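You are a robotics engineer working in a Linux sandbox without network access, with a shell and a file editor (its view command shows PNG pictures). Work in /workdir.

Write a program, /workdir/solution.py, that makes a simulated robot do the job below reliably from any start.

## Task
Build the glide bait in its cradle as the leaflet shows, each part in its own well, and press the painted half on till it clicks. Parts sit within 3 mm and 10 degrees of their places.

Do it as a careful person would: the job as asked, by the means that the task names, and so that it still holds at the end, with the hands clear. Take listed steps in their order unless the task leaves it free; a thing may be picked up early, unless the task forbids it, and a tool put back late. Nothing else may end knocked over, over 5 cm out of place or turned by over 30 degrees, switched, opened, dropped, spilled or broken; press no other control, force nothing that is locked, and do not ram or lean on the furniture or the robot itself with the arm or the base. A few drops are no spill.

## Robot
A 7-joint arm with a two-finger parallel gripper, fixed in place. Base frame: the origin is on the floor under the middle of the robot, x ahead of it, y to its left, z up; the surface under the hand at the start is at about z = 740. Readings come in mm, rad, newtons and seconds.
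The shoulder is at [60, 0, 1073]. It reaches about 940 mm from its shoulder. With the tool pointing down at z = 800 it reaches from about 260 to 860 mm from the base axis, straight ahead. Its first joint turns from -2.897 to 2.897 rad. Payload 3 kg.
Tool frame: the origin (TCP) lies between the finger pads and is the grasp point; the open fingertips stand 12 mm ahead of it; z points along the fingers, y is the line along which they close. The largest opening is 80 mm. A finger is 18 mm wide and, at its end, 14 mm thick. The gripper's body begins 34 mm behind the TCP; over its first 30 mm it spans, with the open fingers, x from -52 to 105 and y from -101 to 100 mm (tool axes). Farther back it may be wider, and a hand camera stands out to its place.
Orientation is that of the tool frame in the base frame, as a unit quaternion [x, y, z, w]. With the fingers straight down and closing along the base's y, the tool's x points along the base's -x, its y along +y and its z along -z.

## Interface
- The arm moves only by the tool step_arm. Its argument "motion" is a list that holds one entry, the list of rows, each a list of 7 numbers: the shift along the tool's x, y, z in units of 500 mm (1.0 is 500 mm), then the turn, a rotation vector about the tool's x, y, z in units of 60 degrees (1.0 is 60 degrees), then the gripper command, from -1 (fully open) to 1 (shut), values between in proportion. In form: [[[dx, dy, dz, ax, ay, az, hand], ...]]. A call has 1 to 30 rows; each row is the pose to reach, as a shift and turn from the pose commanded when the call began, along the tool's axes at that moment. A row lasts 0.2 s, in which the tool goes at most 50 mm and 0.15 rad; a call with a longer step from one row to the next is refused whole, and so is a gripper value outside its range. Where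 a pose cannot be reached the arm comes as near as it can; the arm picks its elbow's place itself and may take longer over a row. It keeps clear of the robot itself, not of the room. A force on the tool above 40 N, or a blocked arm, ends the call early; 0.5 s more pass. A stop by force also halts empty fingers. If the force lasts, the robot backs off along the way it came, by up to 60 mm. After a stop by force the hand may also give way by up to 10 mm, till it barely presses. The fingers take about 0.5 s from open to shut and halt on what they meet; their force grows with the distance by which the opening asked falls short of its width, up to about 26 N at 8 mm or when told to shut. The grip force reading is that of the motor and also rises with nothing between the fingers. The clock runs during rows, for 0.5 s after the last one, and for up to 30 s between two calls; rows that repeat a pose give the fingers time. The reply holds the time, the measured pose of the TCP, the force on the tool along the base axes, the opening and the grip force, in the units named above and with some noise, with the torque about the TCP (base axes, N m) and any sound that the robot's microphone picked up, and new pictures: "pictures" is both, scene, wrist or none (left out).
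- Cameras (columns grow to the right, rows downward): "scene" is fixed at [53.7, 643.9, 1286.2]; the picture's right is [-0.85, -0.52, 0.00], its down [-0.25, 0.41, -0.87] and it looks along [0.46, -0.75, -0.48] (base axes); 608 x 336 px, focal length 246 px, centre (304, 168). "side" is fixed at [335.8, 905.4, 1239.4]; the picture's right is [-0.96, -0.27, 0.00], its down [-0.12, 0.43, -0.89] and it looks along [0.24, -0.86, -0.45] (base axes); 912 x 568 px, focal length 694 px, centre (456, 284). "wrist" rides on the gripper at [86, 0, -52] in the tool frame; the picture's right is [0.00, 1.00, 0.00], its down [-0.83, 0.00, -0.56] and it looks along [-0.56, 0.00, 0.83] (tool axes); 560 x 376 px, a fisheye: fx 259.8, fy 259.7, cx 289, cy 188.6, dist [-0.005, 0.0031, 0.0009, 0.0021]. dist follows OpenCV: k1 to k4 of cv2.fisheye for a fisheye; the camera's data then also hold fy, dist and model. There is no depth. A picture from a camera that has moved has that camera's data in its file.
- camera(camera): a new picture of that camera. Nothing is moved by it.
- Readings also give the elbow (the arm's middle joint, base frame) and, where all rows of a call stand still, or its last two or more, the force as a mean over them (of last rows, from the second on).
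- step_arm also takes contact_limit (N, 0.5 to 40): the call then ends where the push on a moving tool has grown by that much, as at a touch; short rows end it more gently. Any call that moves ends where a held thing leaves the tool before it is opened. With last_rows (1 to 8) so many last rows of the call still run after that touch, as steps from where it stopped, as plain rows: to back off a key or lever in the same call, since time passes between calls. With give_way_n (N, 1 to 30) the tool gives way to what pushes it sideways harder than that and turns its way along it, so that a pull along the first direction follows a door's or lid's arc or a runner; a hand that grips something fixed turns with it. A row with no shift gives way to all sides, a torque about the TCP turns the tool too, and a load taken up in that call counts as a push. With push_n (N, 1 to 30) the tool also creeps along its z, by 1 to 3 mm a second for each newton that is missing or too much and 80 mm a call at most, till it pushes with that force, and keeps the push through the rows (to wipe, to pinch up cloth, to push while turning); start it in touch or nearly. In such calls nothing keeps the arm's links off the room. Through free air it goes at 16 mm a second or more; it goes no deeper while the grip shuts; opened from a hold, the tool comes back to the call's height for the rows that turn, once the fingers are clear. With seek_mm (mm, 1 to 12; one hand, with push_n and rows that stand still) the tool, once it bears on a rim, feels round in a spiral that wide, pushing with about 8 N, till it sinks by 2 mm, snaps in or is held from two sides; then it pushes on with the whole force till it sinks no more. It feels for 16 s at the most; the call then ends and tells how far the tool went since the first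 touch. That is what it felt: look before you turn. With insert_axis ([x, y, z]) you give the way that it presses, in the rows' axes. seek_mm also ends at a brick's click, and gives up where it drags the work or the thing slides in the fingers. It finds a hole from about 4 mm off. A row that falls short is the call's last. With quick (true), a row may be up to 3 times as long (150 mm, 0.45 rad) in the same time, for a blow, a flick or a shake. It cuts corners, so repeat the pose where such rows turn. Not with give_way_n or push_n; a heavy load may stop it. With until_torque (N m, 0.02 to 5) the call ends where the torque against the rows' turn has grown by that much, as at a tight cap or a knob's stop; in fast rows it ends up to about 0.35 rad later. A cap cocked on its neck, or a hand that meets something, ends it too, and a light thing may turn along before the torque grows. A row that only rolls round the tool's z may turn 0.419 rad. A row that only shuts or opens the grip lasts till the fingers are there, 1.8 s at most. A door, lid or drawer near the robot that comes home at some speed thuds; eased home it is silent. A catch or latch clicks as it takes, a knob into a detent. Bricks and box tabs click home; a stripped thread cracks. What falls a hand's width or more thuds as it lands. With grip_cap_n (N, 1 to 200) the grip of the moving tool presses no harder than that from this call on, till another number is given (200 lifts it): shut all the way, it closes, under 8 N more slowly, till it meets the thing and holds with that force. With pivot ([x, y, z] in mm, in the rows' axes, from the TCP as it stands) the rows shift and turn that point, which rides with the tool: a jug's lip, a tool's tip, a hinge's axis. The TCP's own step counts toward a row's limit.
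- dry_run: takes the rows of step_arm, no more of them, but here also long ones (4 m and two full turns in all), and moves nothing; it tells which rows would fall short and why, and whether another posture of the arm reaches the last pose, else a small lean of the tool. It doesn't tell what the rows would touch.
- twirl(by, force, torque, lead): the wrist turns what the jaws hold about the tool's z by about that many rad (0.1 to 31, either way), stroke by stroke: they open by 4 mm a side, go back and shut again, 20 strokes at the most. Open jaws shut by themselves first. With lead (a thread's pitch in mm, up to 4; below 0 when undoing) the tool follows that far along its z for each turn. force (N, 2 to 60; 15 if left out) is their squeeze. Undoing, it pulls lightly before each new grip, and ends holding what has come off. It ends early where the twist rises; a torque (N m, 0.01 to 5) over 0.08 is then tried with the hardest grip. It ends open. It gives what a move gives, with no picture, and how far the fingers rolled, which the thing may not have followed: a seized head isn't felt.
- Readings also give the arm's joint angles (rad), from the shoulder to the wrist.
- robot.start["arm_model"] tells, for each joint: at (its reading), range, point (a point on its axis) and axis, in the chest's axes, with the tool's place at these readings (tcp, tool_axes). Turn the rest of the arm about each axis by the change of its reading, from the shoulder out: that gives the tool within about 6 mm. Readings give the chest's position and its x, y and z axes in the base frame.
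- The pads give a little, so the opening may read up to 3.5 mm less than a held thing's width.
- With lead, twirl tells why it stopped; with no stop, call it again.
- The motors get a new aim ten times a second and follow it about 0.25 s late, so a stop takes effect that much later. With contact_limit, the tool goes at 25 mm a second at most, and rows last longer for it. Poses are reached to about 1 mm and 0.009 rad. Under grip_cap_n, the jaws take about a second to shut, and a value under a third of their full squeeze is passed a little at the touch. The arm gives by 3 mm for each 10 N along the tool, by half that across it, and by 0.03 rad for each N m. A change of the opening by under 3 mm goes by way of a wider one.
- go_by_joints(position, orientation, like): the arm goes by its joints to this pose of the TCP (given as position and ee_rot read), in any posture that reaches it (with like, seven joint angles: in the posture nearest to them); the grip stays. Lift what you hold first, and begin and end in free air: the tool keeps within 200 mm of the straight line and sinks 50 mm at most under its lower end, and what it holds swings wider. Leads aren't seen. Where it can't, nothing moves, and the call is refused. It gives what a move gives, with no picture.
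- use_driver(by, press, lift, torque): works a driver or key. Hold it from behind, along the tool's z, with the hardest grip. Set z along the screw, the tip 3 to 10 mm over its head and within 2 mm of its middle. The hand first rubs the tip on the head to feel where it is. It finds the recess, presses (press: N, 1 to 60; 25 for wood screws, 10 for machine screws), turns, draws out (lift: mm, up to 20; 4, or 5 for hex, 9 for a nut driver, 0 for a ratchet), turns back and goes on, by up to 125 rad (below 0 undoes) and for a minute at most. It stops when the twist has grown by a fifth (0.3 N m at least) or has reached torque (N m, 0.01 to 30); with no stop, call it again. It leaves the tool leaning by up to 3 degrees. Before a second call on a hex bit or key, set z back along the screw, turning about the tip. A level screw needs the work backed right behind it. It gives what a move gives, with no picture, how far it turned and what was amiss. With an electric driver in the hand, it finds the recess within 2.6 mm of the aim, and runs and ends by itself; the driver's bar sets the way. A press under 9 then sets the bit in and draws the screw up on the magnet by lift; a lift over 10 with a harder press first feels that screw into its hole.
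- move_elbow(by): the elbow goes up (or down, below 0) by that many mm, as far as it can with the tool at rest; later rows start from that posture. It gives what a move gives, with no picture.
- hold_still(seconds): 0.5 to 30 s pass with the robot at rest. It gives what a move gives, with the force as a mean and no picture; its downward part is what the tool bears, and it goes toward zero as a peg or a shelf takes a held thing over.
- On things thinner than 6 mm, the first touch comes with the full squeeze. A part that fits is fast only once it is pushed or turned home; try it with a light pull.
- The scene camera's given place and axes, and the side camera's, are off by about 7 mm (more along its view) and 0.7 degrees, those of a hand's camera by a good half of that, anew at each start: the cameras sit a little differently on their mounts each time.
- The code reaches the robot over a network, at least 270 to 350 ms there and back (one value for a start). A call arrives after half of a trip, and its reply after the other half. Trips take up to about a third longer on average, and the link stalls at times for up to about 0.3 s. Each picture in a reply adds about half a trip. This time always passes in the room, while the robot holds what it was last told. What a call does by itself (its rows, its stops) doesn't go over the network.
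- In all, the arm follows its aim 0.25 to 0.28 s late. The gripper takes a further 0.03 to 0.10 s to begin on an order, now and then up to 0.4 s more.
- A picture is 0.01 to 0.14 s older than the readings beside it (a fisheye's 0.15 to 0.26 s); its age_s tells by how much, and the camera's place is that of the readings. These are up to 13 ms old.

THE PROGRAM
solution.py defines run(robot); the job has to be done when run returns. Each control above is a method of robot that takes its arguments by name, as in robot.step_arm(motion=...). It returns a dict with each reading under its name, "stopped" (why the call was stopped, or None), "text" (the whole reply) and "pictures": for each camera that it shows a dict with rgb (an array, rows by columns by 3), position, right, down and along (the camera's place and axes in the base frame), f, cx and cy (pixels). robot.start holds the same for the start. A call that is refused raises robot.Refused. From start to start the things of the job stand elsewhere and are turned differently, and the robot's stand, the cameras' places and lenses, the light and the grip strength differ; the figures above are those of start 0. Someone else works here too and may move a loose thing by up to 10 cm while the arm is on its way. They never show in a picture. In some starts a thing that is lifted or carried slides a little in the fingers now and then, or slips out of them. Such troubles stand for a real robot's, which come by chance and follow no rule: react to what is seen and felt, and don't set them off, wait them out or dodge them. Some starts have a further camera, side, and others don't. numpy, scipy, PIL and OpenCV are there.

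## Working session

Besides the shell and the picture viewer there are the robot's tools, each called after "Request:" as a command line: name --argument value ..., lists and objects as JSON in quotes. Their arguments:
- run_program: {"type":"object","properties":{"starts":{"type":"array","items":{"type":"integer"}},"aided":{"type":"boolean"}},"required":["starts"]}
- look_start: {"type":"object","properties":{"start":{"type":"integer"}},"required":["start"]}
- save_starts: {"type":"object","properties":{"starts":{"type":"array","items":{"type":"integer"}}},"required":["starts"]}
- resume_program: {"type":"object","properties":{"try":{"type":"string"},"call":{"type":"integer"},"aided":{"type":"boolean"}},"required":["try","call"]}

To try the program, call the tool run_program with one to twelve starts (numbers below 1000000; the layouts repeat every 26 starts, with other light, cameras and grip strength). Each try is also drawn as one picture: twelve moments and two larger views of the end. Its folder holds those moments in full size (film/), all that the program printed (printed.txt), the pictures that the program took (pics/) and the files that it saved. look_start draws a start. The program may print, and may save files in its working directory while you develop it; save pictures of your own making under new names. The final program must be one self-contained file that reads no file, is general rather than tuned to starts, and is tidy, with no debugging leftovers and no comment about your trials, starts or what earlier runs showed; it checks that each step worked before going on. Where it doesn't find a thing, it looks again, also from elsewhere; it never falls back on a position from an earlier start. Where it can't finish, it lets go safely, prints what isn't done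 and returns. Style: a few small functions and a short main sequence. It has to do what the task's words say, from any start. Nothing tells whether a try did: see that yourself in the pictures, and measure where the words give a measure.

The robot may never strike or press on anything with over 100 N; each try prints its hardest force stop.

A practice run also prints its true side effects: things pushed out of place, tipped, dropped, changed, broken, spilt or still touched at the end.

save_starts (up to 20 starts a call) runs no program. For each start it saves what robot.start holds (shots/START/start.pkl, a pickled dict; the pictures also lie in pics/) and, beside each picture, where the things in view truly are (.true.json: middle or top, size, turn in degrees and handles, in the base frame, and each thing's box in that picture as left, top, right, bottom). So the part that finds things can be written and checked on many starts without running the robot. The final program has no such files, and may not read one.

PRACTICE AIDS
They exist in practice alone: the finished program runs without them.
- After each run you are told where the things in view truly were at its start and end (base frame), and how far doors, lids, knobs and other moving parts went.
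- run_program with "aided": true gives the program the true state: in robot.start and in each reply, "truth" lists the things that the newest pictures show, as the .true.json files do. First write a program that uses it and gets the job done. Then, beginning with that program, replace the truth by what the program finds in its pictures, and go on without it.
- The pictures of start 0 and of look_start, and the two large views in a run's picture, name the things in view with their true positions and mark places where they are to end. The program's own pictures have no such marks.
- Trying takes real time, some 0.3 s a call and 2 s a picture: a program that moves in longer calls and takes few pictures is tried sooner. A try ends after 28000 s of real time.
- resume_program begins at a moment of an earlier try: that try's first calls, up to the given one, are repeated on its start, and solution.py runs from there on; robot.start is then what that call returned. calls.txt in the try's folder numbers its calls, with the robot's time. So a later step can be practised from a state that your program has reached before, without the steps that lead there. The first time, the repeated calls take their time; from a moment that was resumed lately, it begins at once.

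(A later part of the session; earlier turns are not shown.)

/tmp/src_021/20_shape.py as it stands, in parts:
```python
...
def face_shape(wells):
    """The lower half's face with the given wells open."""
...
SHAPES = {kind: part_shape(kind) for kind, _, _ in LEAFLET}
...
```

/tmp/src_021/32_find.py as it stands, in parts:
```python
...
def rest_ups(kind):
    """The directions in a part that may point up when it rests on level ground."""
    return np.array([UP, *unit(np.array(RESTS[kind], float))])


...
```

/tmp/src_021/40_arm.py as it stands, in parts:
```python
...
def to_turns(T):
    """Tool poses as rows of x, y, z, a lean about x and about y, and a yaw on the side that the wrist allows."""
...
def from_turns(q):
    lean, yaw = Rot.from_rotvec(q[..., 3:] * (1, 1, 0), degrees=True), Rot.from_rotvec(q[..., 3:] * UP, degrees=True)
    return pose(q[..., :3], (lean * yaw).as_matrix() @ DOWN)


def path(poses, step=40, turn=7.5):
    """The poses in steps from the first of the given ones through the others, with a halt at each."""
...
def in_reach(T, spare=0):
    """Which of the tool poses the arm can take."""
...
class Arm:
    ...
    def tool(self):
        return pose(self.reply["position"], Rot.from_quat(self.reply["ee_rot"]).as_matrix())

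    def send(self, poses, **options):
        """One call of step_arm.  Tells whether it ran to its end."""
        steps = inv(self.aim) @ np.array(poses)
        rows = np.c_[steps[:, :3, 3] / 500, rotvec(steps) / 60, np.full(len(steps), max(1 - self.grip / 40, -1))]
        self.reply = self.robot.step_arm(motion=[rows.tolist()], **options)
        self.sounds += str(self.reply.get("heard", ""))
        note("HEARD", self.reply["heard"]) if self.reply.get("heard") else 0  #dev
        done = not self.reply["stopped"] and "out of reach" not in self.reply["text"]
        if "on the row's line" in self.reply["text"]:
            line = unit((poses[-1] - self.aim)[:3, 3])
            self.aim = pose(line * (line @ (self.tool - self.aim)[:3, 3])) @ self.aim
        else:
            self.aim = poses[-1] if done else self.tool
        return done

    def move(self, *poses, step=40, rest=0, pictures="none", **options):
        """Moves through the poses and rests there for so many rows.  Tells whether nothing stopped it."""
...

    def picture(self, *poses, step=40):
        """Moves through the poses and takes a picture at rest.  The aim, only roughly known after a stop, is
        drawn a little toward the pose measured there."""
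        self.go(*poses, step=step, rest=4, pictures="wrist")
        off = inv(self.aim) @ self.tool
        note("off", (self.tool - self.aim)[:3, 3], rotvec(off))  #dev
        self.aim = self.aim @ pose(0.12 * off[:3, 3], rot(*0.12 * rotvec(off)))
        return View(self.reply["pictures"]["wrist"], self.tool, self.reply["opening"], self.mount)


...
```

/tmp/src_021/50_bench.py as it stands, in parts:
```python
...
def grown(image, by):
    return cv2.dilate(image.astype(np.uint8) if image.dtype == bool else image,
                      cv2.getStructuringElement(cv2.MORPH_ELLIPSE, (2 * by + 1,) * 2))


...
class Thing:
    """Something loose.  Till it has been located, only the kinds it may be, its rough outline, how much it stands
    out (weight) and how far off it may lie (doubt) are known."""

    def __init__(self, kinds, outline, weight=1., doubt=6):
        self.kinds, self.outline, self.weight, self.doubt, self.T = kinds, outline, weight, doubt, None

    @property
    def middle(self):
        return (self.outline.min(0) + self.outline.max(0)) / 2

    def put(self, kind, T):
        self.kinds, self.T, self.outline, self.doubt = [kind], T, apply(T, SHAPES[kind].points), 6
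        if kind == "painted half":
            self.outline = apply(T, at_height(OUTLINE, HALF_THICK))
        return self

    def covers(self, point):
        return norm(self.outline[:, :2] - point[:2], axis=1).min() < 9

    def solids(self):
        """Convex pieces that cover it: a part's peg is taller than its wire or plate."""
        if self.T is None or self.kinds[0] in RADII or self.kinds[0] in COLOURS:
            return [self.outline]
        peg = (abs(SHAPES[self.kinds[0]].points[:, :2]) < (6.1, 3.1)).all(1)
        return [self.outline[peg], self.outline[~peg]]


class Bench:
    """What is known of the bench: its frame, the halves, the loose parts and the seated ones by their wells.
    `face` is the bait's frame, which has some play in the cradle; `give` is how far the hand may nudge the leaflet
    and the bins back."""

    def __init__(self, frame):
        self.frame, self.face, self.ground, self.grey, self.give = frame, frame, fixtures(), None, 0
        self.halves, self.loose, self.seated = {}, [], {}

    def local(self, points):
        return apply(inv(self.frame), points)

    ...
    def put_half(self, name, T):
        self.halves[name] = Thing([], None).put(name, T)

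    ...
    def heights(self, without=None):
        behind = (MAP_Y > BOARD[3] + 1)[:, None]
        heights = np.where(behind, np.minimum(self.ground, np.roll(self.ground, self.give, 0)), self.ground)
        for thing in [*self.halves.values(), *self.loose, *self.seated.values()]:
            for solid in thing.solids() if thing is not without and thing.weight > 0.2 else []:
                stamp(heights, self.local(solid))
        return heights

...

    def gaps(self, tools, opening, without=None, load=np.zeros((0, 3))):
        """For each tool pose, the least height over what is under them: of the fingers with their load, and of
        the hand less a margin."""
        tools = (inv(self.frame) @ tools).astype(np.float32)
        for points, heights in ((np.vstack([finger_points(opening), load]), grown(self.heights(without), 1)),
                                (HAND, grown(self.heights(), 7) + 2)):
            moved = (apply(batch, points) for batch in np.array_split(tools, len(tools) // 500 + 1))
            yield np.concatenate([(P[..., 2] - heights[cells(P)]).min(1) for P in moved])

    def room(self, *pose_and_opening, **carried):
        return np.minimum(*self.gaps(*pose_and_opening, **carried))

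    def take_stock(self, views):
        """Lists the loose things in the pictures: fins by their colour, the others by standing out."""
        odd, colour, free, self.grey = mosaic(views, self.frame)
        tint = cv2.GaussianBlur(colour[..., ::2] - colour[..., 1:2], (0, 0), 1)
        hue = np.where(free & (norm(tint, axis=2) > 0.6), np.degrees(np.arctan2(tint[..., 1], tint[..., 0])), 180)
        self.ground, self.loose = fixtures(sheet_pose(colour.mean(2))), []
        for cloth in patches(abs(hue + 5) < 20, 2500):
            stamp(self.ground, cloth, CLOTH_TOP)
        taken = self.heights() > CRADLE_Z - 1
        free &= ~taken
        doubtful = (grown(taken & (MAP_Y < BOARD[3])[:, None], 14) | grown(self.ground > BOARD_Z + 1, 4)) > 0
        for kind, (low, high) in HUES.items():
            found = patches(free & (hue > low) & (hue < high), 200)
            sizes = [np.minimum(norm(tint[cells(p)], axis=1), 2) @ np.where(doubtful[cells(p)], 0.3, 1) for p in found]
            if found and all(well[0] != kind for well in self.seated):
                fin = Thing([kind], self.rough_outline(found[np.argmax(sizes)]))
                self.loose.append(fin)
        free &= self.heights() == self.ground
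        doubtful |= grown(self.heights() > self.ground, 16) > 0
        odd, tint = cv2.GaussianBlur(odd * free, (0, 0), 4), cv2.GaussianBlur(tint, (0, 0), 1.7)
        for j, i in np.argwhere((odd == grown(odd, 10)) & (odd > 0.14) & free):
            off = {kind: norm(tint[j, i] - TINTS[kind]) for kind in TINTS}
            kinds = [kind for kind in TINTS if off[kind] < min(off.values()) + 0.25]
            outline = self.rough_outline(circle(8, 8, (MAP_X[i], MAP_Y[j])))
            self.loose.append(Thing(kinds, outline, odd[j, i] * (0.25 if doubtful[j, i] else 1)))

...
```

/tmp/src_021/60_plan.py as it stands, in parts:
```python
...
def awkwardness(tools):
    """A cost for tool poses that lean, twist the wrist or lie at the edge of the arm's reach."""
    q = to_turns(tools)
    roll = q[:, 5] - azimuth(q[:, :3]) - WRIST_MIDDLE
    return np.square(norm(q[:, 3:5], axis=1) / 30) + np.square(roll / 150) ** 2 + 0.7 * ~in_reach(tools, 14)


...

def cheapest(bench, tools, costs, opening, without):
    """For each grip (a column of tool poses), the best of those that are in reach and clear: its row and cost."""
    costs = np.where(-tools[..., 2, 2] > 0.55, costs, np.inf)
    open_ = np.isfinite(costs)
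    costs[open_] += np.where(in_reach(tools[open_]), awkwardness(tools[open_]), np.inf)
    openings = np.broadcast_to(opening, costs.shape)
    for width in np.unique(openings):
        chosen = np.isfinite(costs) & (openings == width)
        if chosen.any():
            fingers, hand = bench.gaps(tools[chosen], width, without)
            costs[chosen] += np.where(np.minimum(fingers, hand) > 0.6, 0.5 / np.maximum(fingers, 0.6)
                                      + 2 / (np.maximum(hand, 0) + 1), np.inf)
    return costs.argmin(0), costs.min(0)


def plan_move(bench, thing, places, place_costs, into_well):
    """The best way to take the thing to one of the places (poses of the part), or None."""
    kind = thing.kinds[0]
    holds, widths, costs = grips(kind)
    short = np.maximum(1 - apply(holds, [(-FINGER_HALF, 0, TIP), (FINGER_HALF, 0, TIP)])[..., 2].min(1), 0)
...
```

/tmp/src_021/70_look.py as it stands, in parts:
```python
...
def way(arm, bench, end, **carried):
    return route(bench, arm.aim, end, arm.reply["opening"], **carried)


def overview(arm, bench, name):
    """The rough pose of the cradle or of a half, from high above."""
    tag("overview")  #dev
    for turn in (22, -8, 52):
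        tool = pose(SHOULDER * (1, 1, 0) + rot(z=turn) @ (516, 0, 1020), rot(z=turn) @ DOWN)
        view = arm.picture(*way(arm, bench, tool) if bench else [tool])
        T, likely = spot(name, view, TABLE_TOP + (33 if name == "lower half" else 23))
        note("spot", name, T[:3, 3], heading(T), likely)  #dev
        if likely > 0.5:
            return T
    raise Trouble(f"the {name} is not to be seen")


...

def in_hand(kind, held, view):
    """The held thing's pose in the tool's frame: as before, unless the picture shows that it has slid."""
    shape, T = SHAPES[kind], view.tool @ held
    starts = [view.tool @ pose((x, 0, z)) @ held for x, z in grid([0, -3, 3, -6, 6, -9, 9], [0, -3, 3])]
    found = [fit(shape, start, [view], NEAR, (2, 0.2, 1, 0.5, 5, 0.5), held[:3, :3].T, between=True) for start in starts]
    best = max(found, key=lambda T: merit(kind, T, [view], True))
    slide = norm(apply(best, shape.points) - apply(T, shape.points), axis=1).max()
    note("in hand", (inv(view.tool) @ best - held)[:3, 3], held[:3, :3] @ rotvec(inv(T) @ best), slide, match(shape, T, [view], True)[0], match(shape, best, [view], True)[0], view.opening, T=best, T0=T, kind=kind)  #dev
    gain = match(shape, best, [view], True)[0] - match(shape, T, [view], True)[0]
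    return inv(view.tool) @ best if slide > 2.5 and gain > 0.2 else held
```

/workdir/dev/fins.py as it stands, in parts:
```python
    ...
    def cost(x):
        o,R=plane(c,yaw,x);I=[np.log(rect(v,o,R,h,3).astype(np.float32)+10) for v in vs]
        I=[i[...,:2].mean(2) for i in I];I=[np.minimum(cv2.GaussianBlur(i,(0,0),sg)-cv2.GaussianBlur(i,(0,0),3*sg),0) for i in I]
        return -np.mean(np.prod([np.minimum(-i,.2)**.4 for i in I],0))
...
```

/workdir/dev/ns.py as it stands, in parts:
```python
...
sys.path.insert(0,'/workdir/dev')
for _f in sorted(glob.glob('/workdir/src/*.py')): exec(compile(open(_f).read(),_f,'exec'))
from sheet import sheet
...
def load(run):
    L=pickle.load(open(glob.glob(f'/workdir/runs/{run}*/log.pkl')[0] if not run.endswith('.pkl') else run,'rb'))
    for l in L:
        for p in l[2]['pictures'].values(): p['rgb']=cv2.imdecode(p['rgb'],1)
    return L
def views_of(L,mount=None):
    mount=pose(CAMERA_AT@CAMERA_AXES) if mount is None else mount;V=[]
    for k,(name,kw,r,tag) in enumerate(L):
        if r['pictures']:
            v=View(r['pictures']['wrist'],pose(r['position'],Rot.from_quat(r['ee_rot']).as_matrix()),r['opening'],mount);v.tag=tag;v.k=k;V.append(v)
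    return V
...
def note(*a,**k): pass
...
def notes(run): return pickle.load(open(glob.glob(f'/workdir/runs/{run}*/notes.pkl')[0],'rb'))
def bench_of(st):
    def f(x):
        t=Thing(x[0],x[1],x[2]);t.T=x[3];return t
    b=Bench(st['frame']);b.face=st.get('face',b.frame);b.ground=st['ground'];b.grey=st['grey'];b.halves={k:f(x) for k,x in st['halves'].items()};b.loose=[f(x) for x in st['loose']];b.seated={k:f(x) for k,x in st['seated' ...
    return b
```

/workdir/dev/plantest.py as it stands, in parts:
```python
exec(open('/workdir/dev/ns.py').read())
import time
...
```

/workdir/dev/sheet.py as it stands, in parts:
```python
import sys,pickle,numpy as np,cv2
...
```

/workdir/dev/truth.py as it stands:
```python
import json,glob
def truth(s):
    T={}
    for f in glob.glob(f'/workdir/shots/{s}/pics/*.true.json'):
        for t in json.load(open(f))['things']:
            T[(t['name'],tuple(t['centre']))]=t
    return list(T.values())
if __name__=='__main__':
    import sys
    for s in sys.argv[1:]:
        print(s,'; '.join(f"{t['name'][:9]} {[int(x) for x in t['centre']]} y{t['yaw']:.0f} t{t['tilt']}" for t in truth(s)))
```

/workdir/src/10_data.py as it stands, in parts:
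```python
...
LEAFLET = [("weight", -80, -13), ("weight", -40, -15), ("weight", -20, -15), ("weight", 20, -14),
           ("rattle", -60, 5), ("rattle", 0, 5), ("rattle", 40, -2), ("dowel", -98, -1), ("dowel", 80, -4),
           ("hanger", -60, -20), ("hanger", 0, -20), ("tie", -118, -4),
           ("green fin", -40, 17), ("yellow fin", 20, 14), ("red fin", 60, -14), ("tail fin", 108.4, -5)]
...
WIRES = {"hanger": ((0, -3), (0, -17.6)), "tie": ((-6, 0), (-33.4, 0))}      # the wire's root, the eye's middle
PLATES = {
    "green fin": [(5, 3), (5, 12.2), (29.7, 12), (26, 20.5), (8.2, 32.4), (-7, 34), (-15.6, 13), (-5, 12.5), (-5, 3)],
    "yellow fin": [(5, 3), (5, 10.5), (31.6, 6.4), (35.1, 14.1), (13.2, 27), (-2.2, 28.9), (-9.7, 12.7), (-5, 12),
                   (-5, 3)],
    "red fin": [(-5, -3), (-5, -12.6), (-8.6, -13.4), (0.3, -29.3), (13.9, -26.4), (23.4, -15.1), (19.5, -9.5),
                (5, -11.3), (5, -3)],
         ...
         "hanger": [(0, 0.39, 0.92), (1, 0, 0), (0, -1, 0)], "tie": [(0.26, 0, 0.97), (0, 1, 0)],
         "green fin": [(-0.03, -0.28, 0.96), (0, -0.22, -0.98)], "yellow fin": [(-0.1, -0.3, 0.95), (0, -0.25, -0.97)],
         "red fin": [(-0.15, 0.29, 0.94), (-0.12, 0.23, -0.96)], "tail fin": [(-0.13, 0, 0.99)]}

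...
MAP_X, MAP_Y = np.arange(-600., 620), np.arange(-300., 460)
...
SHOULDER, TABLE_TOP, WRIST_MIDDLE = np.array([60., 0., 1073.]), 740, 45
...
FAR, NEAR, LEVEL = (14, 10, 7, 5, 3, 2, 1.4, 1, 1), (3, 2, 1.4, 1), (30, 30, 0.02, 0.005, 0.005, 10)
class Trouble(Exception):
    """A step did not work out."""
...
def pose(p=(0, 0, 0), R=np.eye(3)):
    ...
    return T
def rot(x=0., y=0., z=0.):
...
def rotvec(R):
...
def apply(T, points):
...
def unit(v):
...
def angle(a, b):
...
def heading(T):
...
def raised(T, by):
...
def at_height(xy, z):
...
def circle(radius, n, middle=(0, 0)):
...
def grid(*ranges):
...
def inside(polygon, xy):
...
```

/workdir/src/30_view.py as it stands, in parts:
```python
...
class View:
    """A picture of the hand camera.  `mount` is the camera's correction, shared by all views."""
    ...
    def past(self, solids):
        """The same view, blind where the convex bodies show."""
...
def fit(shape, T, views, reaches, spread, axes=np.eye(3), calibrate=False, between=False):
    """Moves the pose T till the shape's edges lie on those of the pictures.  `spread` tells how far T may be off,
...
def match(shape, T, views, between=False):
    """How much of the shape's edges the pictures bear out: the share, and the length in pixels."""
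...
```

```bash
cd /workdir; cat > /tmp/f1.py <<'E'
exec(open('/workdir/dev/ns.py').read())
for run in sys.argv[1:]:
    N,S=notes(run);L=load(run);V={v.k:v for v in views_of(L,S[0]['mount'])}
    ih={n[0]:n[3] for n in N if n[2]=='in hand'}
    print(run);out=[]
    for n in N:
        if n[2]!='face' or n[0] not in ih: continue
        st=[s for s in S if s['call']<=n[0]][-1];b=bench_of(st);v=V[n[0]];h=ih[n[0]]
        shape=face_shape([w for w in LEAFLET if w not in b.seated])
        held=Thing([],None).put(h['kind'],h['T0'])
        r=[];sh=[];P=[];v.tensor
        vv=v.past([s for t in [held,*b.seated.values()] for s in t.solids()])
        for re in ((5,*NEAR),NEAR,NEAR[1:]):
            T=fit(shape,b.face,[vv],re,(1,1,0.02,0.005,0.005,0.4));d=inv(b.frame)@T
            w=d[:3,:3]@apply(inv(b.face),h['T0'][:3,3])+d[:3,3]-apply(inv(b.face),h['T0'][:3,3]);P.append(w)
            r.append('%5.1f %5.1f %5.2f s%.2f/%4d'%(w[0],w[1],heading(d),*match(shape,T,[vv])));sh.append(match(shape,T,[vv])[0])
        if min(sh)<0.88 or np.ptp(P,axis=0).max()>0.3: out.append('%4d %-10s'%(n[0],h['kind'])+' | '.join(r))
        v.__dict__.pop('tensor',None)
    print('\n'.join(out))
E
python3 /tmp/f1.py 021_start27 021_start26 021_start30 021_start32 021_start37
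```

```text
021_start27
 310 dowel      -0.4  -0.5 -0.21 s0.87/ 493 |  -0.5  -0.5 -0.20 s0.89/ 493 |  -0.5  -0.5 -0.18 s0.90/ 493
 313 dowel      -0.2  -0.4 -0.29 s0.84/ 492 |  -0.2  -0.4 -0.26 s0.84/ 492 |  -0.4  -0.4 -0.20 s0.83/ 491
 457 red fin    -1.5  -3.5 -1.71 s0.76/ 316 |  -1.2  -1.6 -0.78 s0.78/ 281 |  -1.2  -1.5 -0.75 s0.79/ 281
 460 red fin    -1.7  -3.1 -1.62 s0.73/ 291 |  -1.6  -1.8 -1.02 s0.77/ 274 |  -1.5  -1.7 -0.92 s0.77/ 270
 528 red fin    -0.1  -5.1 -1.51 s0.81/ 318 |  -1.4  -1.0 -0.68 s0.87/ 243 |  -1.4  -1.0 -0.67 s0.87/ 243
 561 red fin    -0.2  -4.9 -1.68 s0.81/ 312 |  -1.3  -0.9 -0.62 s0.91/ 227 |  -1.3  -0.9 -0.62 s0.91/ 227
 564 red fin    -1.8  -3.4 -1.72 s0.75/ 318 |  -1.5  -1.3 -0.77 s0.88/ 261 |  -1.4  -1.3 -0.75 s0.88/ 261
 567 red fin    -0.3  -5.3 -1.46 s0.83/ 318 |  -1.3  -1.3 -0.75 s0.87/ 249 |  -1.4  -1.3 -0.74 s0.87/ 247
 717 red fin    -1.9  -0.9 -0.78 s0.87/ 307 |  -1.3  -0.2 -0.41 s0.92/ 301 |  -1.3  -0.2 -0.40 s0.92/ 301
021_start26
 160 dowel      -0.9  -1.5 -0.06 s0.87/ 929 |  -0.9  -1.5 -0.06 s0.87/ 929 |  -0.9  -1.5 -0.06 s0.87/ 929
 276 red fin    -0.7  -2.0 -0.27 s0.84/ 305 |  -0.7  -2.0 -0.26 s0.84/ 305 |  -0.7  -2.0 -0.26 s0.84/ 305
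 279 red fin    -1.6  -2.9 -0.81 s0.77/ 295 |  -1.1  -2.2 -0.47 s0.83/ 296 |  -0.9  -2.1 -0.38 s0.85/ 292
 282 red fin    -0.8  -1.9 -0.31 s0.86/ 243 |  -0.7  -1.9 -0.29 s0.86/ 237 |  -0.7  -1.9 -0.29 s0.86/ 237
 334 red fin     0.1  -5.7 -0.82 s0.88/ 309 |  -1.0  -1.6 -0.06 s0.90/ 236 |  -1.0  -1.6 -0.06 s0.90/ 236
 347 red fin     0.3  -5.6 -0.93 s0.88/ 308 |  -1.2  -1.6 -0.16 s0.90/ 237 |  -1.2  -1.6 -0.15 s0.90/ 237
021_start30
 161 dowel       1.1  -1.3 -0.59 s0.85/ 500 |   1.1  -1.3 -0.58 s0.86/ 500 |   1.0  -1.3 -0.55 s0.86/ 496
 346 red fin    -0.3   0.0  0.02 s0.83/ 301 |  -0.2   0.1  0.03 s0.83/ 301 |  -0.2   0.1  0.03 s0.83/ 301
 361 tail fin   -0.6  -0.9 -0.29 s0.88/ 396 |  -0.6  -0.9 -0.29 s0.88/ 396 |  -0.6  -0.9 -0.29 s0.88/ 396
021_start32
  86 weight     -0.4  -0.8  0.04 s0.88/1240 |  -0.4  -0.8  0.04 s0.88/1240 |  -0.4  -0.8  0.04 s0.88/1240
 113 rattle     -0.1  -0.9  0.16 s0.88/1340 |  -0.1  -0.9  0.16 s0.88/1340 |  -0.1  -0.9  0.16 s0.88/1340
 125 rattle     -0.4  -0.5  0.25 s0.84/1243 |  -0.4  -0.5  0.25 s0.84/1243 |  -0.4  -0.5  0.25 s0.84/1243
 128 rattle     -0.6  -0.9  0.13 s0.84/1238 |  -0.6  -0.9  0.13 s0.84/1238 |  -0.6  -0.9  0.13 s0.84/1238
 274 red fin    -0.1   0.0 -0.38 s0.87/ 303 |  -0.1   0.0 -0.38 s0.87/ 303 |  -0.1   0.0 -0.38 s0.87/ 303
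021_start37
```

```bash
cd /workdir; cat > /tmp/f2.py <<'E'
exec(open('/workdir/dev/ns.py').read())
for run in sys.argv[1:]:
    N,S=notes(run);L=load(run);V={v.k:v for v in views_of(L,S[0]['mount'])}
    print(run);out=[];gains=[]
    for n in N:
        if n[2]!='in hand': continue
        v=V[n[0]];h=n[3];kind=h['kind'];T=h['T0'];shape=SHAPES[kind];held=inv(v.tool)@T;r=[];g=[]
        for spread in ((0.25,0.2,1.5,0.5,1.5,0.5),(0.25,0.2,1.5,0.1,0.1,0.1),(0.02,0.02,1.5,0.01,0.01,0.01)):
            found=[fit(shape,v.tool@pose((0,0,z))@held,[v],NEAR,spread,held[:3,:3].T,between=True) for z in (0,2,4,6,8)]
            best=max(found,key=lambda T:match(shape,T,[v],True)[0]);gain=match(shape,best,[v],True)[0]-match(shape,T,[v],True)[0];g.append(gain)
            r.append('%s %+.2f'%(np.round((inv(v.tool)@best-held)[:3,3],1),gain))
        if max(g)>0.12: out.append('%4d %-10s %.2f '%(n[0],kind,match(shape,T,[v],True)[0])+' | '.join(r))
        v.__dict__.pop('tensor',None)
    print('\n'.join(out))
E
python3 /tmp/f2.py 021_start27 021_start26 021_start28 021_start30 021_start32 021_start37
```

```text
021_start27
 262 dowel      0.57 [-0.   0.   1.5] +0.13 | [-0.1  0.   1.8] +0.11 | [-0.   0.   1.7] +0.12
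 368 green fin  0.62 [-0.2  0.  -0.6] +0.21 | [-0.1  0.  -0.6] +0.20 | [-0.   0.  -0.7] +0.18
 382 yellow fin 0.75 [-0.2  0.1 -0.1] +0.13 | [-0.1  0.1 -0.2] +0.06 | [-0.   0.  -0.3] +0.05
 498 red fin    0.65 [-0.1  0.1 -0.5] +0.18 | [-0.2  0.1 -0.9] +0.18 | [-0.   0.  -1.1] +0.18
 550 red fin    0.69 [-0.1  0.1 -0.7] +0.19 | [-0.2  0.1 -1.1] +0.19 | [-0.   0.  -1.2] +0.20
 665 red fin    0.62 [-0.1 -0.2  1.5] +0.21 | [-0.1 -0.2  1.6] +0.19 | [-0.  -0.   1.4] +0.18
 668 red fin    0.65 [-0.1 -0.1  1.3] +0.17 | [-0.2 -0.2  1.9] +0.15 | [-0.  -0.   1.3] +0.15
 671 red fin    0.70 [-0.1 -0.1  1.2] +0.15 | [-0.1 -0.1  1.3] +0.14 | [-0.  -0.   1.2] +0.14
 706 red fin    0.73 [-0.   0.   0.7] +0.15 | [ 0.  -0.   0.8] +0.14 | [ 0.  -0.   0.9] +0.14
 723 red fin    0.67 [ 0.1  0.3 -1.4] +0.14 | [ 0.1  0.3 -1.2] +0.08 | [-0.   0.  -1.1] +0.04
 775 painted half 0.55 [-0.  -0.  -0.1] +0.21 | [ 0.3  0.2 -0.7] +0.17 | [ 0.  -0.   0.9] +0.06
021_start26
 123 rattle     0.64 [-0.1  0.1 -0.3] +0.17 | [-0.   0.1 -0.4] +0.17 | [-0.   0.  -0.4] +0.13
 405 tail fin   0.55 [0.3 0.4 0.3] +0.35 | [-0.   0.1 -0.2] +0.02 | [-0.   0.  -0.3] -0.00
 455 painted half 0.51 [-0.1  0.1  0.2] +0.23 | [ 0.1  0.3 -0.3] +0.21 | [-0.  -0.   1.6] +0.08
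021_start28

021_start30
 123 rattle     0.68 [-0.1  0.1 -0.7] +0.16 | [-0.2  0.1 -0.6] +0.16 | [-0.   0.  -0.7] +0.18
 205 hanger     0.60 [-0.   0.2  0.6] +0.18 | [-0.   0.2  0.6] +0.18 | [-0.   0.   0.6] +0.04
 333 yellow fin 0.69 [-0.2  0.4  0.9] +0.12 | [-0.2  0.5  1. ] +0.13 | [-0.   0.   0.4] +0.08
 361 tail fin   0.67 [-0.2  0.  -0.4] +0.21 | [ 0.  -0.1 -0.9] +0.21 | [ 0. -0. -1.] +0.20
 410 painted half 0.57 [-0.   0.1 -0.3] +0.18 | [ 0.3  0.3 -1.1] +0.15 | [-0.  -0.   1.3] +0.13
 413 painted half 0.52 [ 0.   0.1 -0.5] +0.23 | [ 0.3  0.2 -1. ] +0.20 | [-0.  -0.   1.6] +0.15
021_start32
 210 tie        0.55 [-0.   0.  -0.6] +0.15 | [-0.   0.  -0.6] +0.15 | [-0.   0.  -0.6] +0.15
 286 tail fin   0.51 [ 0.2 -0.2 -0.5] +0.24 | [ 0.  -0.1 -2.6] -0.01 | [ 0.  -0.  -2.7] -0.01
 305 tail fin   0.51 [-0.3  0.1  0.7] +0.32 | [-0.4  0.2  2.1] +0.22 | [-0.   0.   1.8] +0.19
 369 painted half 0.54 [ 0.  -0.  -0.1] +0.25 | [ 0.3  0.2 -0.5] +0.23 | [ 0.   0.  -0.4] +0.07
021_start37
 204 hanger     0.47 [0.1 0.1 2.4] +0.30 | [0.  0.1 2.4] +0.30 | [0.  0.  2.5] +0.30
 232 tie        0.33 [-0.   0.   5.5] +0.47 | [0.  0.  5.5] +0.44 | [0.  0.  5.6] +0.41
 235 tie        0.48 [-0.   0.1 -1.3] +0.28 | [-0.1  0.1 -1. ] +0.22 | [-0.   0.  -1.4] +0.22
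```

```bash
cd /workdir; cat > dev/ed.py <<'E'
def sub(f,a,b):
    f='/workdir/src/'+f; s=open(f).read(); assert s.count(a)==1,(f,a,s.count(a))
    open(f,'w').write(s.replace(a,b))
def redef(f,name,new,indent=''):
    """replaces a whole function"""
    import re
    f='/workdir/src/'+f; L=open(f).read().split('\n')
    i=[k for k,l in enumerate(L) if l.startswith(indent+'def '+name+'(')]; assert len(i)==1,(f,name,i); i=i[0]
    j=i+1
    while j<len(L) and (not L[j].strip() or L[j].startswith(indent+' ')): j+=1
    while not L[j-1].strip(): j-=1
    open(f,'w').write('\n'.join(L[:i]+new.strip('\n').split('\n')*bool(new.strip())+L[j:]))
E
python3 - <<'E'
exec(open('/workdir/dev/ed.py').read())
# ---------------- data
sub('10_data.py','''         "green fin": [(-0.03, -0.28, 0.96), (0, -0.22, -0.98)], "yellow fin": [(-0.1, -0.3, 0.95), (0, -0.25, -0.97)],
         "red fin": [(-0.15, 0.29, 0.94), (-0.12, 0.23, -0.96)], "tail fin": [(-0.13, 0, 0.99)]}''',
'''         "green fin": [(-0.03, -0.28, 0.96), (0, -0.22, -0.98), (0, 1, 0)],
         "yellow fin": [(-0.1, -0.3, 0.95), (0, -0.25, -0.97), (-0.33, 0.94, 0)],
         "red fin": [(-0.15, 0.29, 0.94), (-0.12, 0.23, -0.96), (0, -1, 0)],
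         "tail fin": [(-0.13, 0, 0.99), (0.26, 0.97, 0), (0.26, -0.97, 0)]}''')
# ---------------- arm
redef('40_arm.py','go','''
    def go(self, *poses, rest=1, **options):
        """Moves through free air and tells whether the arm got there.  It misses one pose much as it does the next,
        so the aim is drawn toward the pose measured at the end."""
        arrived = self.move(*poses, rest=rest, **options)
        if self.reply["stopped"]:
            raise Trouble(self.reply["stopped"])
        off = inv(self.aim) @ self.tool
        note("off", (self.tool - self.aim)[:3, 3], rotvec(off))  #dev
        self.aim = self.aim @ pose(0.7 * off[:3, 3], rot(*0.7 * rotvec(off)))
        return arrived
''','    ')
redef('40_arm.py','picture','''
    def picture(self, *poses, step=40):
        """Moves through the poses, as far as it can, and takes a picture at rest."""
        if not self.go(*poses, step=step, rest=4, pictures="wrist"):
            self.go(self.aim, rest=2, pictures="wrist")
        return self.view
''','    ')
sub('40_arm.py','''    def send(self''','''    @property
    def view(self):
        return View(self.reply["pictures"]["wrist"], self.tool, self.reply["opening"], self.mount)

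    def send(self''')
# ---------------- bench
redef('50_bench.py','follow','''
    def follow(self, views, *held):
        """Follows the bait's play in the cradle.  Tells whether the pictures show it there."""
        shape = face_shape([well for well in LEAFLET if well not in self.seated])
        solids = [solid for thing in (*self.seated.values(), *held) for solid in thing.solids()]
        views = [view.past(solids) for view in views]
        for reaches, enough in ((NEAR, 0.8), ((5, *NEAR), 0.9)):
            T = fit(shape, self.face, views, reaches, (1, 1, 0.02, 0.005, 0.005, 0.4))
            share = match(shape, T, views)[0]
            note("face", (inv(self.frame) @ T)[:3, 3], heading(inv(self.frame) @ T), match(shape, T, views))  #dev
            if share > enough:
                self.face = T
                break
        self.put_half("lower half", self.face)
        for well, thing in self.seated.items():
            thing.put(well[0], self.well(well))
        return share > 0.45
''','    ')
sub('50_bench.py','''    `face` is the bait's frame, which has some play in the cradle; `give` is how far the hand may nudge the leaflet
    and the bins back."""''','''    `face` is the bait's frame, which has some play in the cradle; `give` is how far the hand may nudge the leaflet
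    and the bins back; `failed` lists the tool poses at which a grip or a setting-in has not worked."""''')
sub('50_bench.py','''        self.halves, self.loose, self.seated = {}, [], {}''','''        self.halves, self.loose, self.seated, self.failed = {}, [], {}, []''')
sub('50_bench.py','''load=np.zeros((0, 3))):''','''load=np.zeros((0, 3)), margin=1):''')
sub('50_bench.py','''grown(self.heights(without), 1)),''','''grown(self.heights(without), margin)),''')
sub('50_bench.py','''circle(8, 8, (MAP_X[i], MAP_Y[j]))''','''circle(10, 8, (MAP_X[i], MAP_Y[j]))''')
# ---------------- plan
redef('60_plan.py','route','''
def route(bench, start, end, opening, via=(), **carried):
    """The lowest clear way between two tool poses, over the given points, as the poses to go through."""
    first, last = to_turns(np.array([start, end]))
    corners = first + np.minimum(np.linspace(0, 1 + len(via) / 4, len(via) + 2), 1)[:, None] * (last - first)
    corners[1:-1, :2] = np.reshape(via, (-1, 3))[:, :2]
    corners, ways = from_turns(corners), [[end]] * (not len(via))
    for lift, back in grid([0, 15, 35, 70, 120, 180], [0, 50, 120]):
        top = max(start[2, 3], end[2, 3]) + lift
        ways.append([pose(at_height(T[:2, 3] - back * unit(T[:2, 3] - SHOULDER[:2]), top), T[:3, :3])
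                     for T in corners] + [end])
    steps = [path([start, *way], 9, 5) for way in ways]
    gaps = np.split(bench.room(np.concatenate([[start, end], *steps]), opening, **carried),
                    np.cumsum([2] + [len(s) for s in steps[:-1]]))
    enough = min(gaps[0].min() - 0.5, 8)
    faults = [max(enough - gap.min(), 0) + 0.5 * (~in_reach(s, -4)).sum() for gap, s in zip(gaps[1:], steps)]
    return ways[np.argmin(faults)]


def detour(bench, start, end):
    """The points by which a part comes to its well from the side, so as not to pass over the seated ones."""
    (x0, y0, _), (x1, _, _) = bench.local(start[:3, 3]), bench.local(end[:3, 3])
    return apply(bench.frame, [(x, 72 * np.sign(y0), 0) for x in (np.clip(x0, -190, 190), x1)])
''')
redef('60_plan.py','cheapest','''
def cheapest(bench, tools, costs, opening, without):
    """For each grip (a column of tool poses), the best of those that are in reach and clear: its row and cost."""
    costs = np.where(-tools[..., 2, 2] > 0.55, costs, np.inf)
    open_ = np.isfinite(costs)
    costs[open_] += np.where(in_reach(tools[open_]), awkwardness(tools[open_]), np.inf)
    for failed in bench.failed:
        off = inv(failed) @ tools
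        costs += 3 * ((norm(off[..., :3, 3], axis=-1) < 14) & (abs(off[..., 1, 1]) > 0.9) & (off[..., 2, 2] > 0.96))
    openings = np.broadcast_to(opening, costs.shape)
    for width in np.unique(openings):
        chosen = np.isfinite(costs) & (openings == width)
        if chosen.any():
            fingers, hand = bench.gaps(tools[chosen], width, without)
            tight = next(bench.gaps(tools[chosen], width, without, margin=4)) < 0
            costs[chosen] += np.where(np.minimum(fingers, hand) > 0.6, 0.5 / np.maximum(fingers, 0.6) + 1.5 * tight
                                      + 2 / (np.maximum(hand, 0) + 1), np.inf)
    return costs.argmin(0), costs.min(0)
''')
# ---------------- look
redef('70_look.py','way','''
def travel(arm, bench, end, step=40, rest=1, pictures="none", **carried):
    """Takes the tool to a pose on a clear way, and on a new one from wherever the arm falls short."""
    for _ in range(3):
        if arm.go(*route(bench, arm.aim, end, arm.reply["opening"], **carried), step=step, rest=rest, pictures=pictures):
            return
        note("SHORT", bench.local(arm.tool[:3, 3]), bench.local(end[:3, 3]))  #dev
        carried.pop("via", None)
    raise Trouble("the arm fell short")


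def look_from(arm, bench, tool, **options):
    travel(arm, bench, tool, rest=4, pictures="wrist", **options)
    return arm.view
''')
sub('70_look.py','arm.picture(*way(arm, bench, tool) if bench else [tool])','look_from(arm, bench, tool) if bench else arm.picture(tool)')
import re,glob
for f in glob.glob('/workdir/src/*.py'):
    s=open(f).read()
    s=re.sub(r'arm\.picture\(\*way\(arm, bench, (tool|tools\[k\]|drawn_back\(plan\.pick\)|drawn_back\(half\.T @ grip, 35\))\)\)',r'look_from(arm, bench, \1)',s)
    open(f,'w').write(s)
redef('70_look.py','in_hand','''
def in_hand(kind, held, view):
    """The held thing's pose in the tool's frame: as before, unless the picture shows that it has slid down."""
    shape, T = SHAPES[kind], view.tool @ held
    found = [fit(shape, view.tool @ raised(held, slide), [view], NEAR, (0.25, 0.2, 1.5, 0.5, 1.5, 0.5), held[:3, :3].T,
                 between=True) for slide in (0, 2, 4, 6, 8)]
    share, slide = max((match(shape, F, [view], True)[0], (inv(view.tool) @ F - held)[2, 3]) for F in found)
    note("in hand", slide, match(shape, T, [view], True)[0], share, view.opening, T0=T, kind=kind)  #dev
    return raised(held, slide) if share > match(shape, T, [view], True)[0] + 0.15 else held
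''')
E
grep -n "way(" src/*.py; sed -n 1,60p dev/insexp.py; grep -c . runs/022_start27/notes.txt; grep -v " off \| face " runs/022_start27/notes.txt | sed -n 20,50p | cut -c1-200
```

```text
src/80_handle.py:39:    view = arm.picture(*way(arm, bench, place @ inv(held), without=thing, load=load), step=30)
src/80_handle.py:92:    arm.go(*way(arm, bench, raised(tool, 18)))
src/80_handle.py:110:        arm.go(*way(arm, bench, raised(tool, 24)), raised(tool, 12), rest=2)
src/90_halves.py:62:    arm.go(*way(arm, bench, raised(hook, 25)), rest=2)


def run(robot):
    arm = Arm(robot); rng = np.random.default_rng(int(abs(arm.tool[0, 3]) * 10))
    bench = get_bearings(arm); seat_lower_half(arm, bench)
    bench.put_half("painted half", pose(apply(bench.frame, (-2, 195, -22.4)), bench.frame[:3, :3]))
    survey(arm, bench); checkpoint(arm, bench)
    F = (1, 1, 0.02, 0.005, 0.005, 0.4)
    for well, trials in ((LEAFLET[14], 50), (LEAFLET[9], 40), (LEAFLET[1], 25)):
        kind = well[0]
        for _ in range(4):
            try:
                thing, views = find(arm, bench, kind); plan = plan_step(bench, thing, well)
                held = take(arm, bench, thing, plan, views)
                if plan.into_well: break
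                put_down(arm, bench, thing, plan.place, held)
            except Trouble as t:
                print(t); back_off(arm); survey(arm, bench)
        else: continue
        seat = inv(bench.face) @ plan.place
        note("EXP", kind, plan.width, angle((plan.place @ plan.grip)[:3, 2], -UP))
        try:
          for n in range(trials):
            load = apply(held, SHAPES[kind].points[::3]); tag("exp")
            view = arm.picture(*way(arm, bench, raised(bench.face @ seat, 17) @ inv(held), without=thing, load=load), step=30)
            if not arm.holds(None): raise Trouble("lost")
            held2 = in_hand(kind, held, view); held = held2
            shape = face_shape([w for w in LEAFLET if w not in bench.seated]); T = fit(shape, bench.face, [view], (5, *NEAR), F)
            sh = match(shape, T, [view])[0]
            if sh > 0.8: bench.face = T
            aside = rng.uniform(-1.5, 1.5, 2)
            tool = bench.face @ pose((*aside, 0)) @ seat @ inv(held)
            rel = lambda: (inv(bench.face) @ arm.tool @ held - seat)[:3, 3]
            arm.go(raised(tool, 12), step=10)
            arm.move(raised(tool, 2), step=2.5, contact_limit=3)
            first, method = rel(), ["hard", "give", "push", "wiggle", "seek"][n % 5]
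            if first[2] < 4: method = "none"
            down = (-UP @ arm.aim[:3, :3]).tolist(); t0 = arm.reply["t"]
            if method == "hard": arm.move(raised(arm.aim, -6), step=1, contact_limit=14)
            if method == "give": arm.send([raised(arm.aim, -z) for z in (.5, 1, 1.5, 2, 2.5, 3, 3.3, 3.6, 3.9, 4.2, 4.5)], give_way_n=1)
            if method == "push": arm.send([arm.aim] * 10, give_way_n=1, push_n=8, insert_axis=down)
            if method == "wiggle":
                a = np.arange(1, 25) * np.pi / 4; r = np.minimum(np.arange(1, 25) / 10, 1.8)
                arm.send(pose(np.c_[r * np.cos(a), r * np.sin(a), -1.2 + 0 * a]) @ arm.aim)
            if method == "seek": arm.send([arm.aim] * 2, push_n=6, seek_mm=3, insert_axis=down)
            note("TRY", kind, method, first, rel(), arm.reply["ft_force"], arm.reply["t"] - t0, (inv(bench.frame) @ T)[:3, 3], sh, arm.reply["text"].split("chest axes")[1][54:].replace("\n", " "), data=(kind, method, first, rel(), (inv(bench.frame) @ T), sh))
            if method in ("give", "push", "seek") and "commanded pose" not in arm.reply["text"]: arm.aim = arm.tool
            arm.go(raised(arm.aim, 12 - rel()[2]), step=4)
          place = standing(kind, plan.place[:3, :3], free_spot(bench, thing))
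          put_down(arm, bench, thing, place, held); bench.loose.remove(thing); bench.loose.append(thing); thing.kinds = ["x"]; thing.T = None
        except Trouble as t:
            print(t); back_off(arm)
    back_off(arm)
468
81 t271 approach False [-0.3  1.1 -0.5] (-0.80 0.50 -0.30)
82 t272 closed 11.10 12 (0.10 0.00 2.10)
83 t273 EXP red fin 12 30.00
84 t279 in hand [ 0.63 -0.01 -0.36] [ 0.   2.3 -0. ] 1.39 0.78 0.77 11.10
86 t283 TRY red fin none [0.4 0.8 2.8] [0.4 0.8 2.8] (-1.00 0.50 -0.40) 0.00 [ 0.11 -0.39  0.01] 0.95 
88 t286 in hand [ 1.  -0.  -0.7] [ 0.   2.2 -0. ] 1.61 0.78 0.79 11.10
90 t290 TRY red fin none [-0.9 -0.3  1.5] [-0.9 -0.3  1.5] (-0.20 0.00 -0.10) 0.00 [ 0.46 -0.55  0.01] 0.93 
92 t294 in hand [ 0.65 -0.02 -0.31] [ 0.   2.5 -0. ] 1.52 0.77 0.77 11.10
95 t301 TRY red fin push [-0.7  0.7  6. ] [-1.   1.1 -1.3] (-0.80 0.50 7.80) 2.80 [-0.3 -1.5  0. ] 0.94  1.0]]
97 t304 in hand [ 1.8 -0.  -1.2] [ 0.   2.4 -0. ] 2.54 0.77 0.78 11.10
99 t309 TRY red fin none [0.2  0.69 0.19] [0.2  0.69 0.19] (0.60 0.90 -0.80) 0.00 [-0.7 -1.5  0. ] 0.94 stopped in row 5: the force on the tool changed by as much as was asked; the commanded pose now 
101 t312 in hand [ 1.8  0.  -1.2] [ 0.   2.7 -0. ] 2.59 0.76 0.79 11.10
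104 t323 TRY red fin seek [-0.7 -1.2  6.7] [ 1.2  2.  -1.1] (0.10 -0.20 0.90) 7.20 [-0.8 -1.9  0. ] 0.93 stopped in row 2: it sank and bears again, or is held from two sides; the commanded pose is now
106 t327 in hand [ 0.65 -0.   -0.35] [ 0.   2.4 -0. ] 1.47 0.78 0.80 11.10
108 t331 TRY red fin none [-0.3  1.3  1.7] [-0.3  1.3  1.7] (-0.10 -0.20 0.30) 0.00 [-0.7 -1.3  0. ] 0.94 
110 t334 in hand [ 0.64 -0.   -0.35] [-0.   2.6  0. ] 1.52 0.78 0.80 11.10
112 t338 TRY red fin none [0.1 1.  1.9] [0.1 1.  1.9] (3.10 -0.60 -0.80) 0.00 [-0.7 -1.6  0. ] 0.93  1.0]]
114 t342 in hand [ 0.62 -0.01 -0.32] [-0.   2.6 -0. ] 1.52 0.78 0.81 11.10
117 t349 TRY red fin push [0.  0.1 6.6] [0.2 0.3 6.3] (-0.30 0.40 8.40) 2.80 [-0.8 -1.9  0.1] 0.94  1.0]]
119 t352 in hand [ 0.48 -0.   -0.24] [-0.   2.3 -0. ] 1.32 0.82 0.82 11.10
122 t361 TRY red fin wiggle [ 1.2 -2.2  6.4] [ 2.  -0.2  6.5] (-1.20 -0.70 6.70) 5.60 [-0.7 -1.2  0.1] 0.94 0.0001, 1.0]]
124 t364 in hand [ 0.62 -0.01 -0.33] [ 0.   2.3 -0. ] 1.40 0.78 0.79 11.10
127 t376 TRY red fin seek [0.8 0.  6.4] [ 1.  -1.4 -1.3] (-0.20 1.40 0.30) 8.00 [-0.07 -0.36  0.07] 0.94 stopped in row 2: it sank and bears again, or is held from two sides; the commanded pose is now
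129 t380 in hand [ 3.   0.  -2.1] [-0.    0.42  0.  ] 3.76 0.77 0.78 11.10
132 t386 TRY red fin hard [0.9 0.4 5.8] [0.5 1.  1. ] (-0.40 0.10 1.00) 2.20 [ 0.1 -1.9  0.1] 0.93 
134 t389 in hand [ 2.  -0.  -1.1] [-0.   2.6  0. ] 2.67 0.79 0.80 11.10
137 t396 TRY red fin give [ 0.9 -0.4  6. ] [ 0.5 -0.3  2.3] (0.40 -0.10 -0.70) 3.10 [ 0.2 -1.4  0.1] 0.94 
139 t400 in hand [ 3.  -0.  -2.1] [-0.    0.48 -0.  ] 3.78 0.76 0.78 11.10
142 t406 TRY red fin push [ 0.4 -0.5  5.8] [ 0.2 -0.3 -1.4] (0.60 -0.40 7.70) 2.90 [ 0.3 -1.3  0.1] 0.93  1.0]]
144 t410 in hand [ 0.85 -0.   -0.32] [-0.   2.1  0. ] 1.51 0.74 0.79 11.10
146 t414 TRY red fin none [ 0.5  0.6 -1.2] [ 0.5  0.6 -1.2] (0.70 -0.80 0.30) 0.00 [ 0.1 -2.3  0.1] 0.93 
```

```bash
cd /workdir; cat > /tmp/f3.py <<'E'
exec(open('/workdir/dev/ns.py').read())
from scipy.spatial import ConvexHull
rng=np.random.default_rng(0)
for kind in list(PLATES)+list(WIRES):
    P=SHAPES[kind].points
    if kind in PLATES:
        xy=grid(np.arange(-40,80,.5),np.arange(-40,40,.5));m=inside(np.array(PLATES[kind],float),xy);vol=m.sum()*.25*1.6;c=np.r_[xy[m].mean(0),1]*vol/(vol+1296)
    else: c=np.r_[np.array(WIRES[kind][1])*0.08,0]
    P=P[ConvexHull(P).vertices]
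    U=unit(rng.normal(size=(1500,3)));h=lambda U:-((P-c)@U.T).min(0)
    for it in range(1500):
        V=unit(U+rng.normal(size=U.shape)*0.03*(1 if it<1200 else .1));b=h(V)<h(U)+(0.02 if it<1000 else 0);U[b]=V[b]
    groups=[]
    for u in U:
        for g in groups:
            if angle(g[0],u)<8: g[1]+=1;break
        else: groups.append([u,1])
    print(kind,c);[print('   ',g[0],'%.0f%%'%(g[1]/15),'h%.1f'%h(g[0][None])[0],'nearest %.0f'%angle(rest_ups(kind),g[0]).min()) for g in sorted(groups,key=lambda g:-g[1]) if g[1]>10]
import re
for f in glob.glob('/workdir/runs/02[01]*/notes.txt'):
    o=[]
    for l in open(f):
        if ' see ' in l and 'fin' in l:
            t=np.array(re.findall(r'-?\d+\.?\d*',l.split('[')[-1]),float);sh=l.split(']')[-2].split('[')[0];o.append('%s%.0f/%.1f(%s)'%(l.split('(')[1][0],np.degrees(np.arctan2(t[1],t[0])),norm(t),sh.strip()))
    print(' '.join(o))
E
python3 /tmp/f3.py
```

```text
green fin [2.31 9.48 0.49]
    [-0.03 -0.28  0.96] 42% h7.0 nearest 0
    [-0.02 -0.23 -0.97] 39% h6.6 nearest 1
    [-0.55  0.84 -0.  ] 8% h12.5 nearest 33
    [-0.  1.  0.] 7% h12.5 nearest 0
    [ 0.87  0.49 -0.  ] 5% h13.3 nearest 61
yellow fin [4.78 7.3  0.46]
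    [-0.04 -0.33  0.94] 41% h7.1 nearest 4
    [-0.03 -0.26 -0.96] 35% h6.8 nearest 2
    [-0.36  0.93  0.  ] 14% h10.1 nearest 2
    [ 0.98  0.2  -0.  ] 7% h12.6 nearest 90
    [-0.  1.  0.] 4% h10.3 nearest 19
red fin [ 2.31 -6.21  0.38]
    [-0.    0.26 -0.97] 32% h7.2 nearest 7
    [-0.    0.32  0.95] 31% h7.5 nearest 9
    [ 0.99 -0.13  0.  ] 13% h9.4 nearest 83
    [ 0. -1.  0.] 12% h9.2 nearest 0
    [-0.69 -0.73 -0.  ] 12% h9.2 nearest 43
tail fin [34.96 -0.02  0.62]
    [-0.13 -0.    0.99] 41% h5.7 nearest 0
    [-0.1   0.   -0.99] 39% h5.3 nearest 91
    [ 0.26  0.97 -0.  ] 10% h13.5 nearest 0
    [ 0.26 -0.97  0.  ] 9% h13.6 nearest 0
hanger [ 0.   -1.41  0.  ]
    [-0. -1. -0.] 27% h4.4 nearest 0
    [1. 0. 0.] 22% h6.0 nearest 0
    [-1. -0. -0.] 21% h6.0 nearest 90
    [0.   0.44 0.9 ] 16% h8.3 nearest 3
    [ 0.    0.41 -0.91] 15% h8.4 nearest 90
tie [-2.67  0.    0.  ]
    [-0.01 -1.   -0.  ] 43% h3.1 nearest 90
    [-0.01  1.    0.  ] 42% h3.1 nearest 1
    [-1. -0.  0.] 6% h8.7 nearest 90
    [ 0.  0. -1.] 5% h9.0 nearest 90
    [ 0. -0.  1.] 4% h9.0 nearest 0
g-108/0.9(0.87) g-113/0.8(0.84) g-113/0.8(0.81) y-81/1.9(0.86) y-113/0.8(0.51) y-108/0.9(0.45) y-111/0.9(0.43) y-78/1.4(0.44) y-80/1.1(0.39) y-79/1.6(0.36) y-82/1.4(0.43) y-79/1.6(0.38) y-79/1.6(0.37) y-78/1.4(0.43) y-79/1.5(0.38) y-81/1.8(0.37)
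t0/0.0(0.87) t0/0.0(0.92)
g-104/0.8(0.81) y-81/1.8(0.90) r-24/1.2(0.85) r-45/1.0(0.38) r-49/1.1(0.48) r-49/1.1(0.47) r-23/1.3(0.81) r-13/0.9(0.83) r-18/1.3(0.86) r-21/1.4(0.85) r-17/1.4(0.85) r-6/1.0(0.86) r-10/1.1(0.87) t-56/1.4(0.87)
g-108/0.6(0.85) y-78/1.4(0.83) r-23/1.3(0.87) r-18/1.3(0.89) r-23/1.3(0.91) t-48/1.3(0.89)
g-108/0.9(0.81) y-76/1.6(0.82) r-17/1.0(0.90) t-55/1.6(0.88) t-58/1.3(0.89)

t0/0.0(0.87) t0/0.0(0.90)
g-113/0.8(0.80) g-108/0.6(0.82) g-111/0.9(0.84) g-113/0.8(0.84) g-111/0.9(0.79) y-82/2.2(0.86) r-20/1.5(0.83) t-45/1.1(0.89)
```

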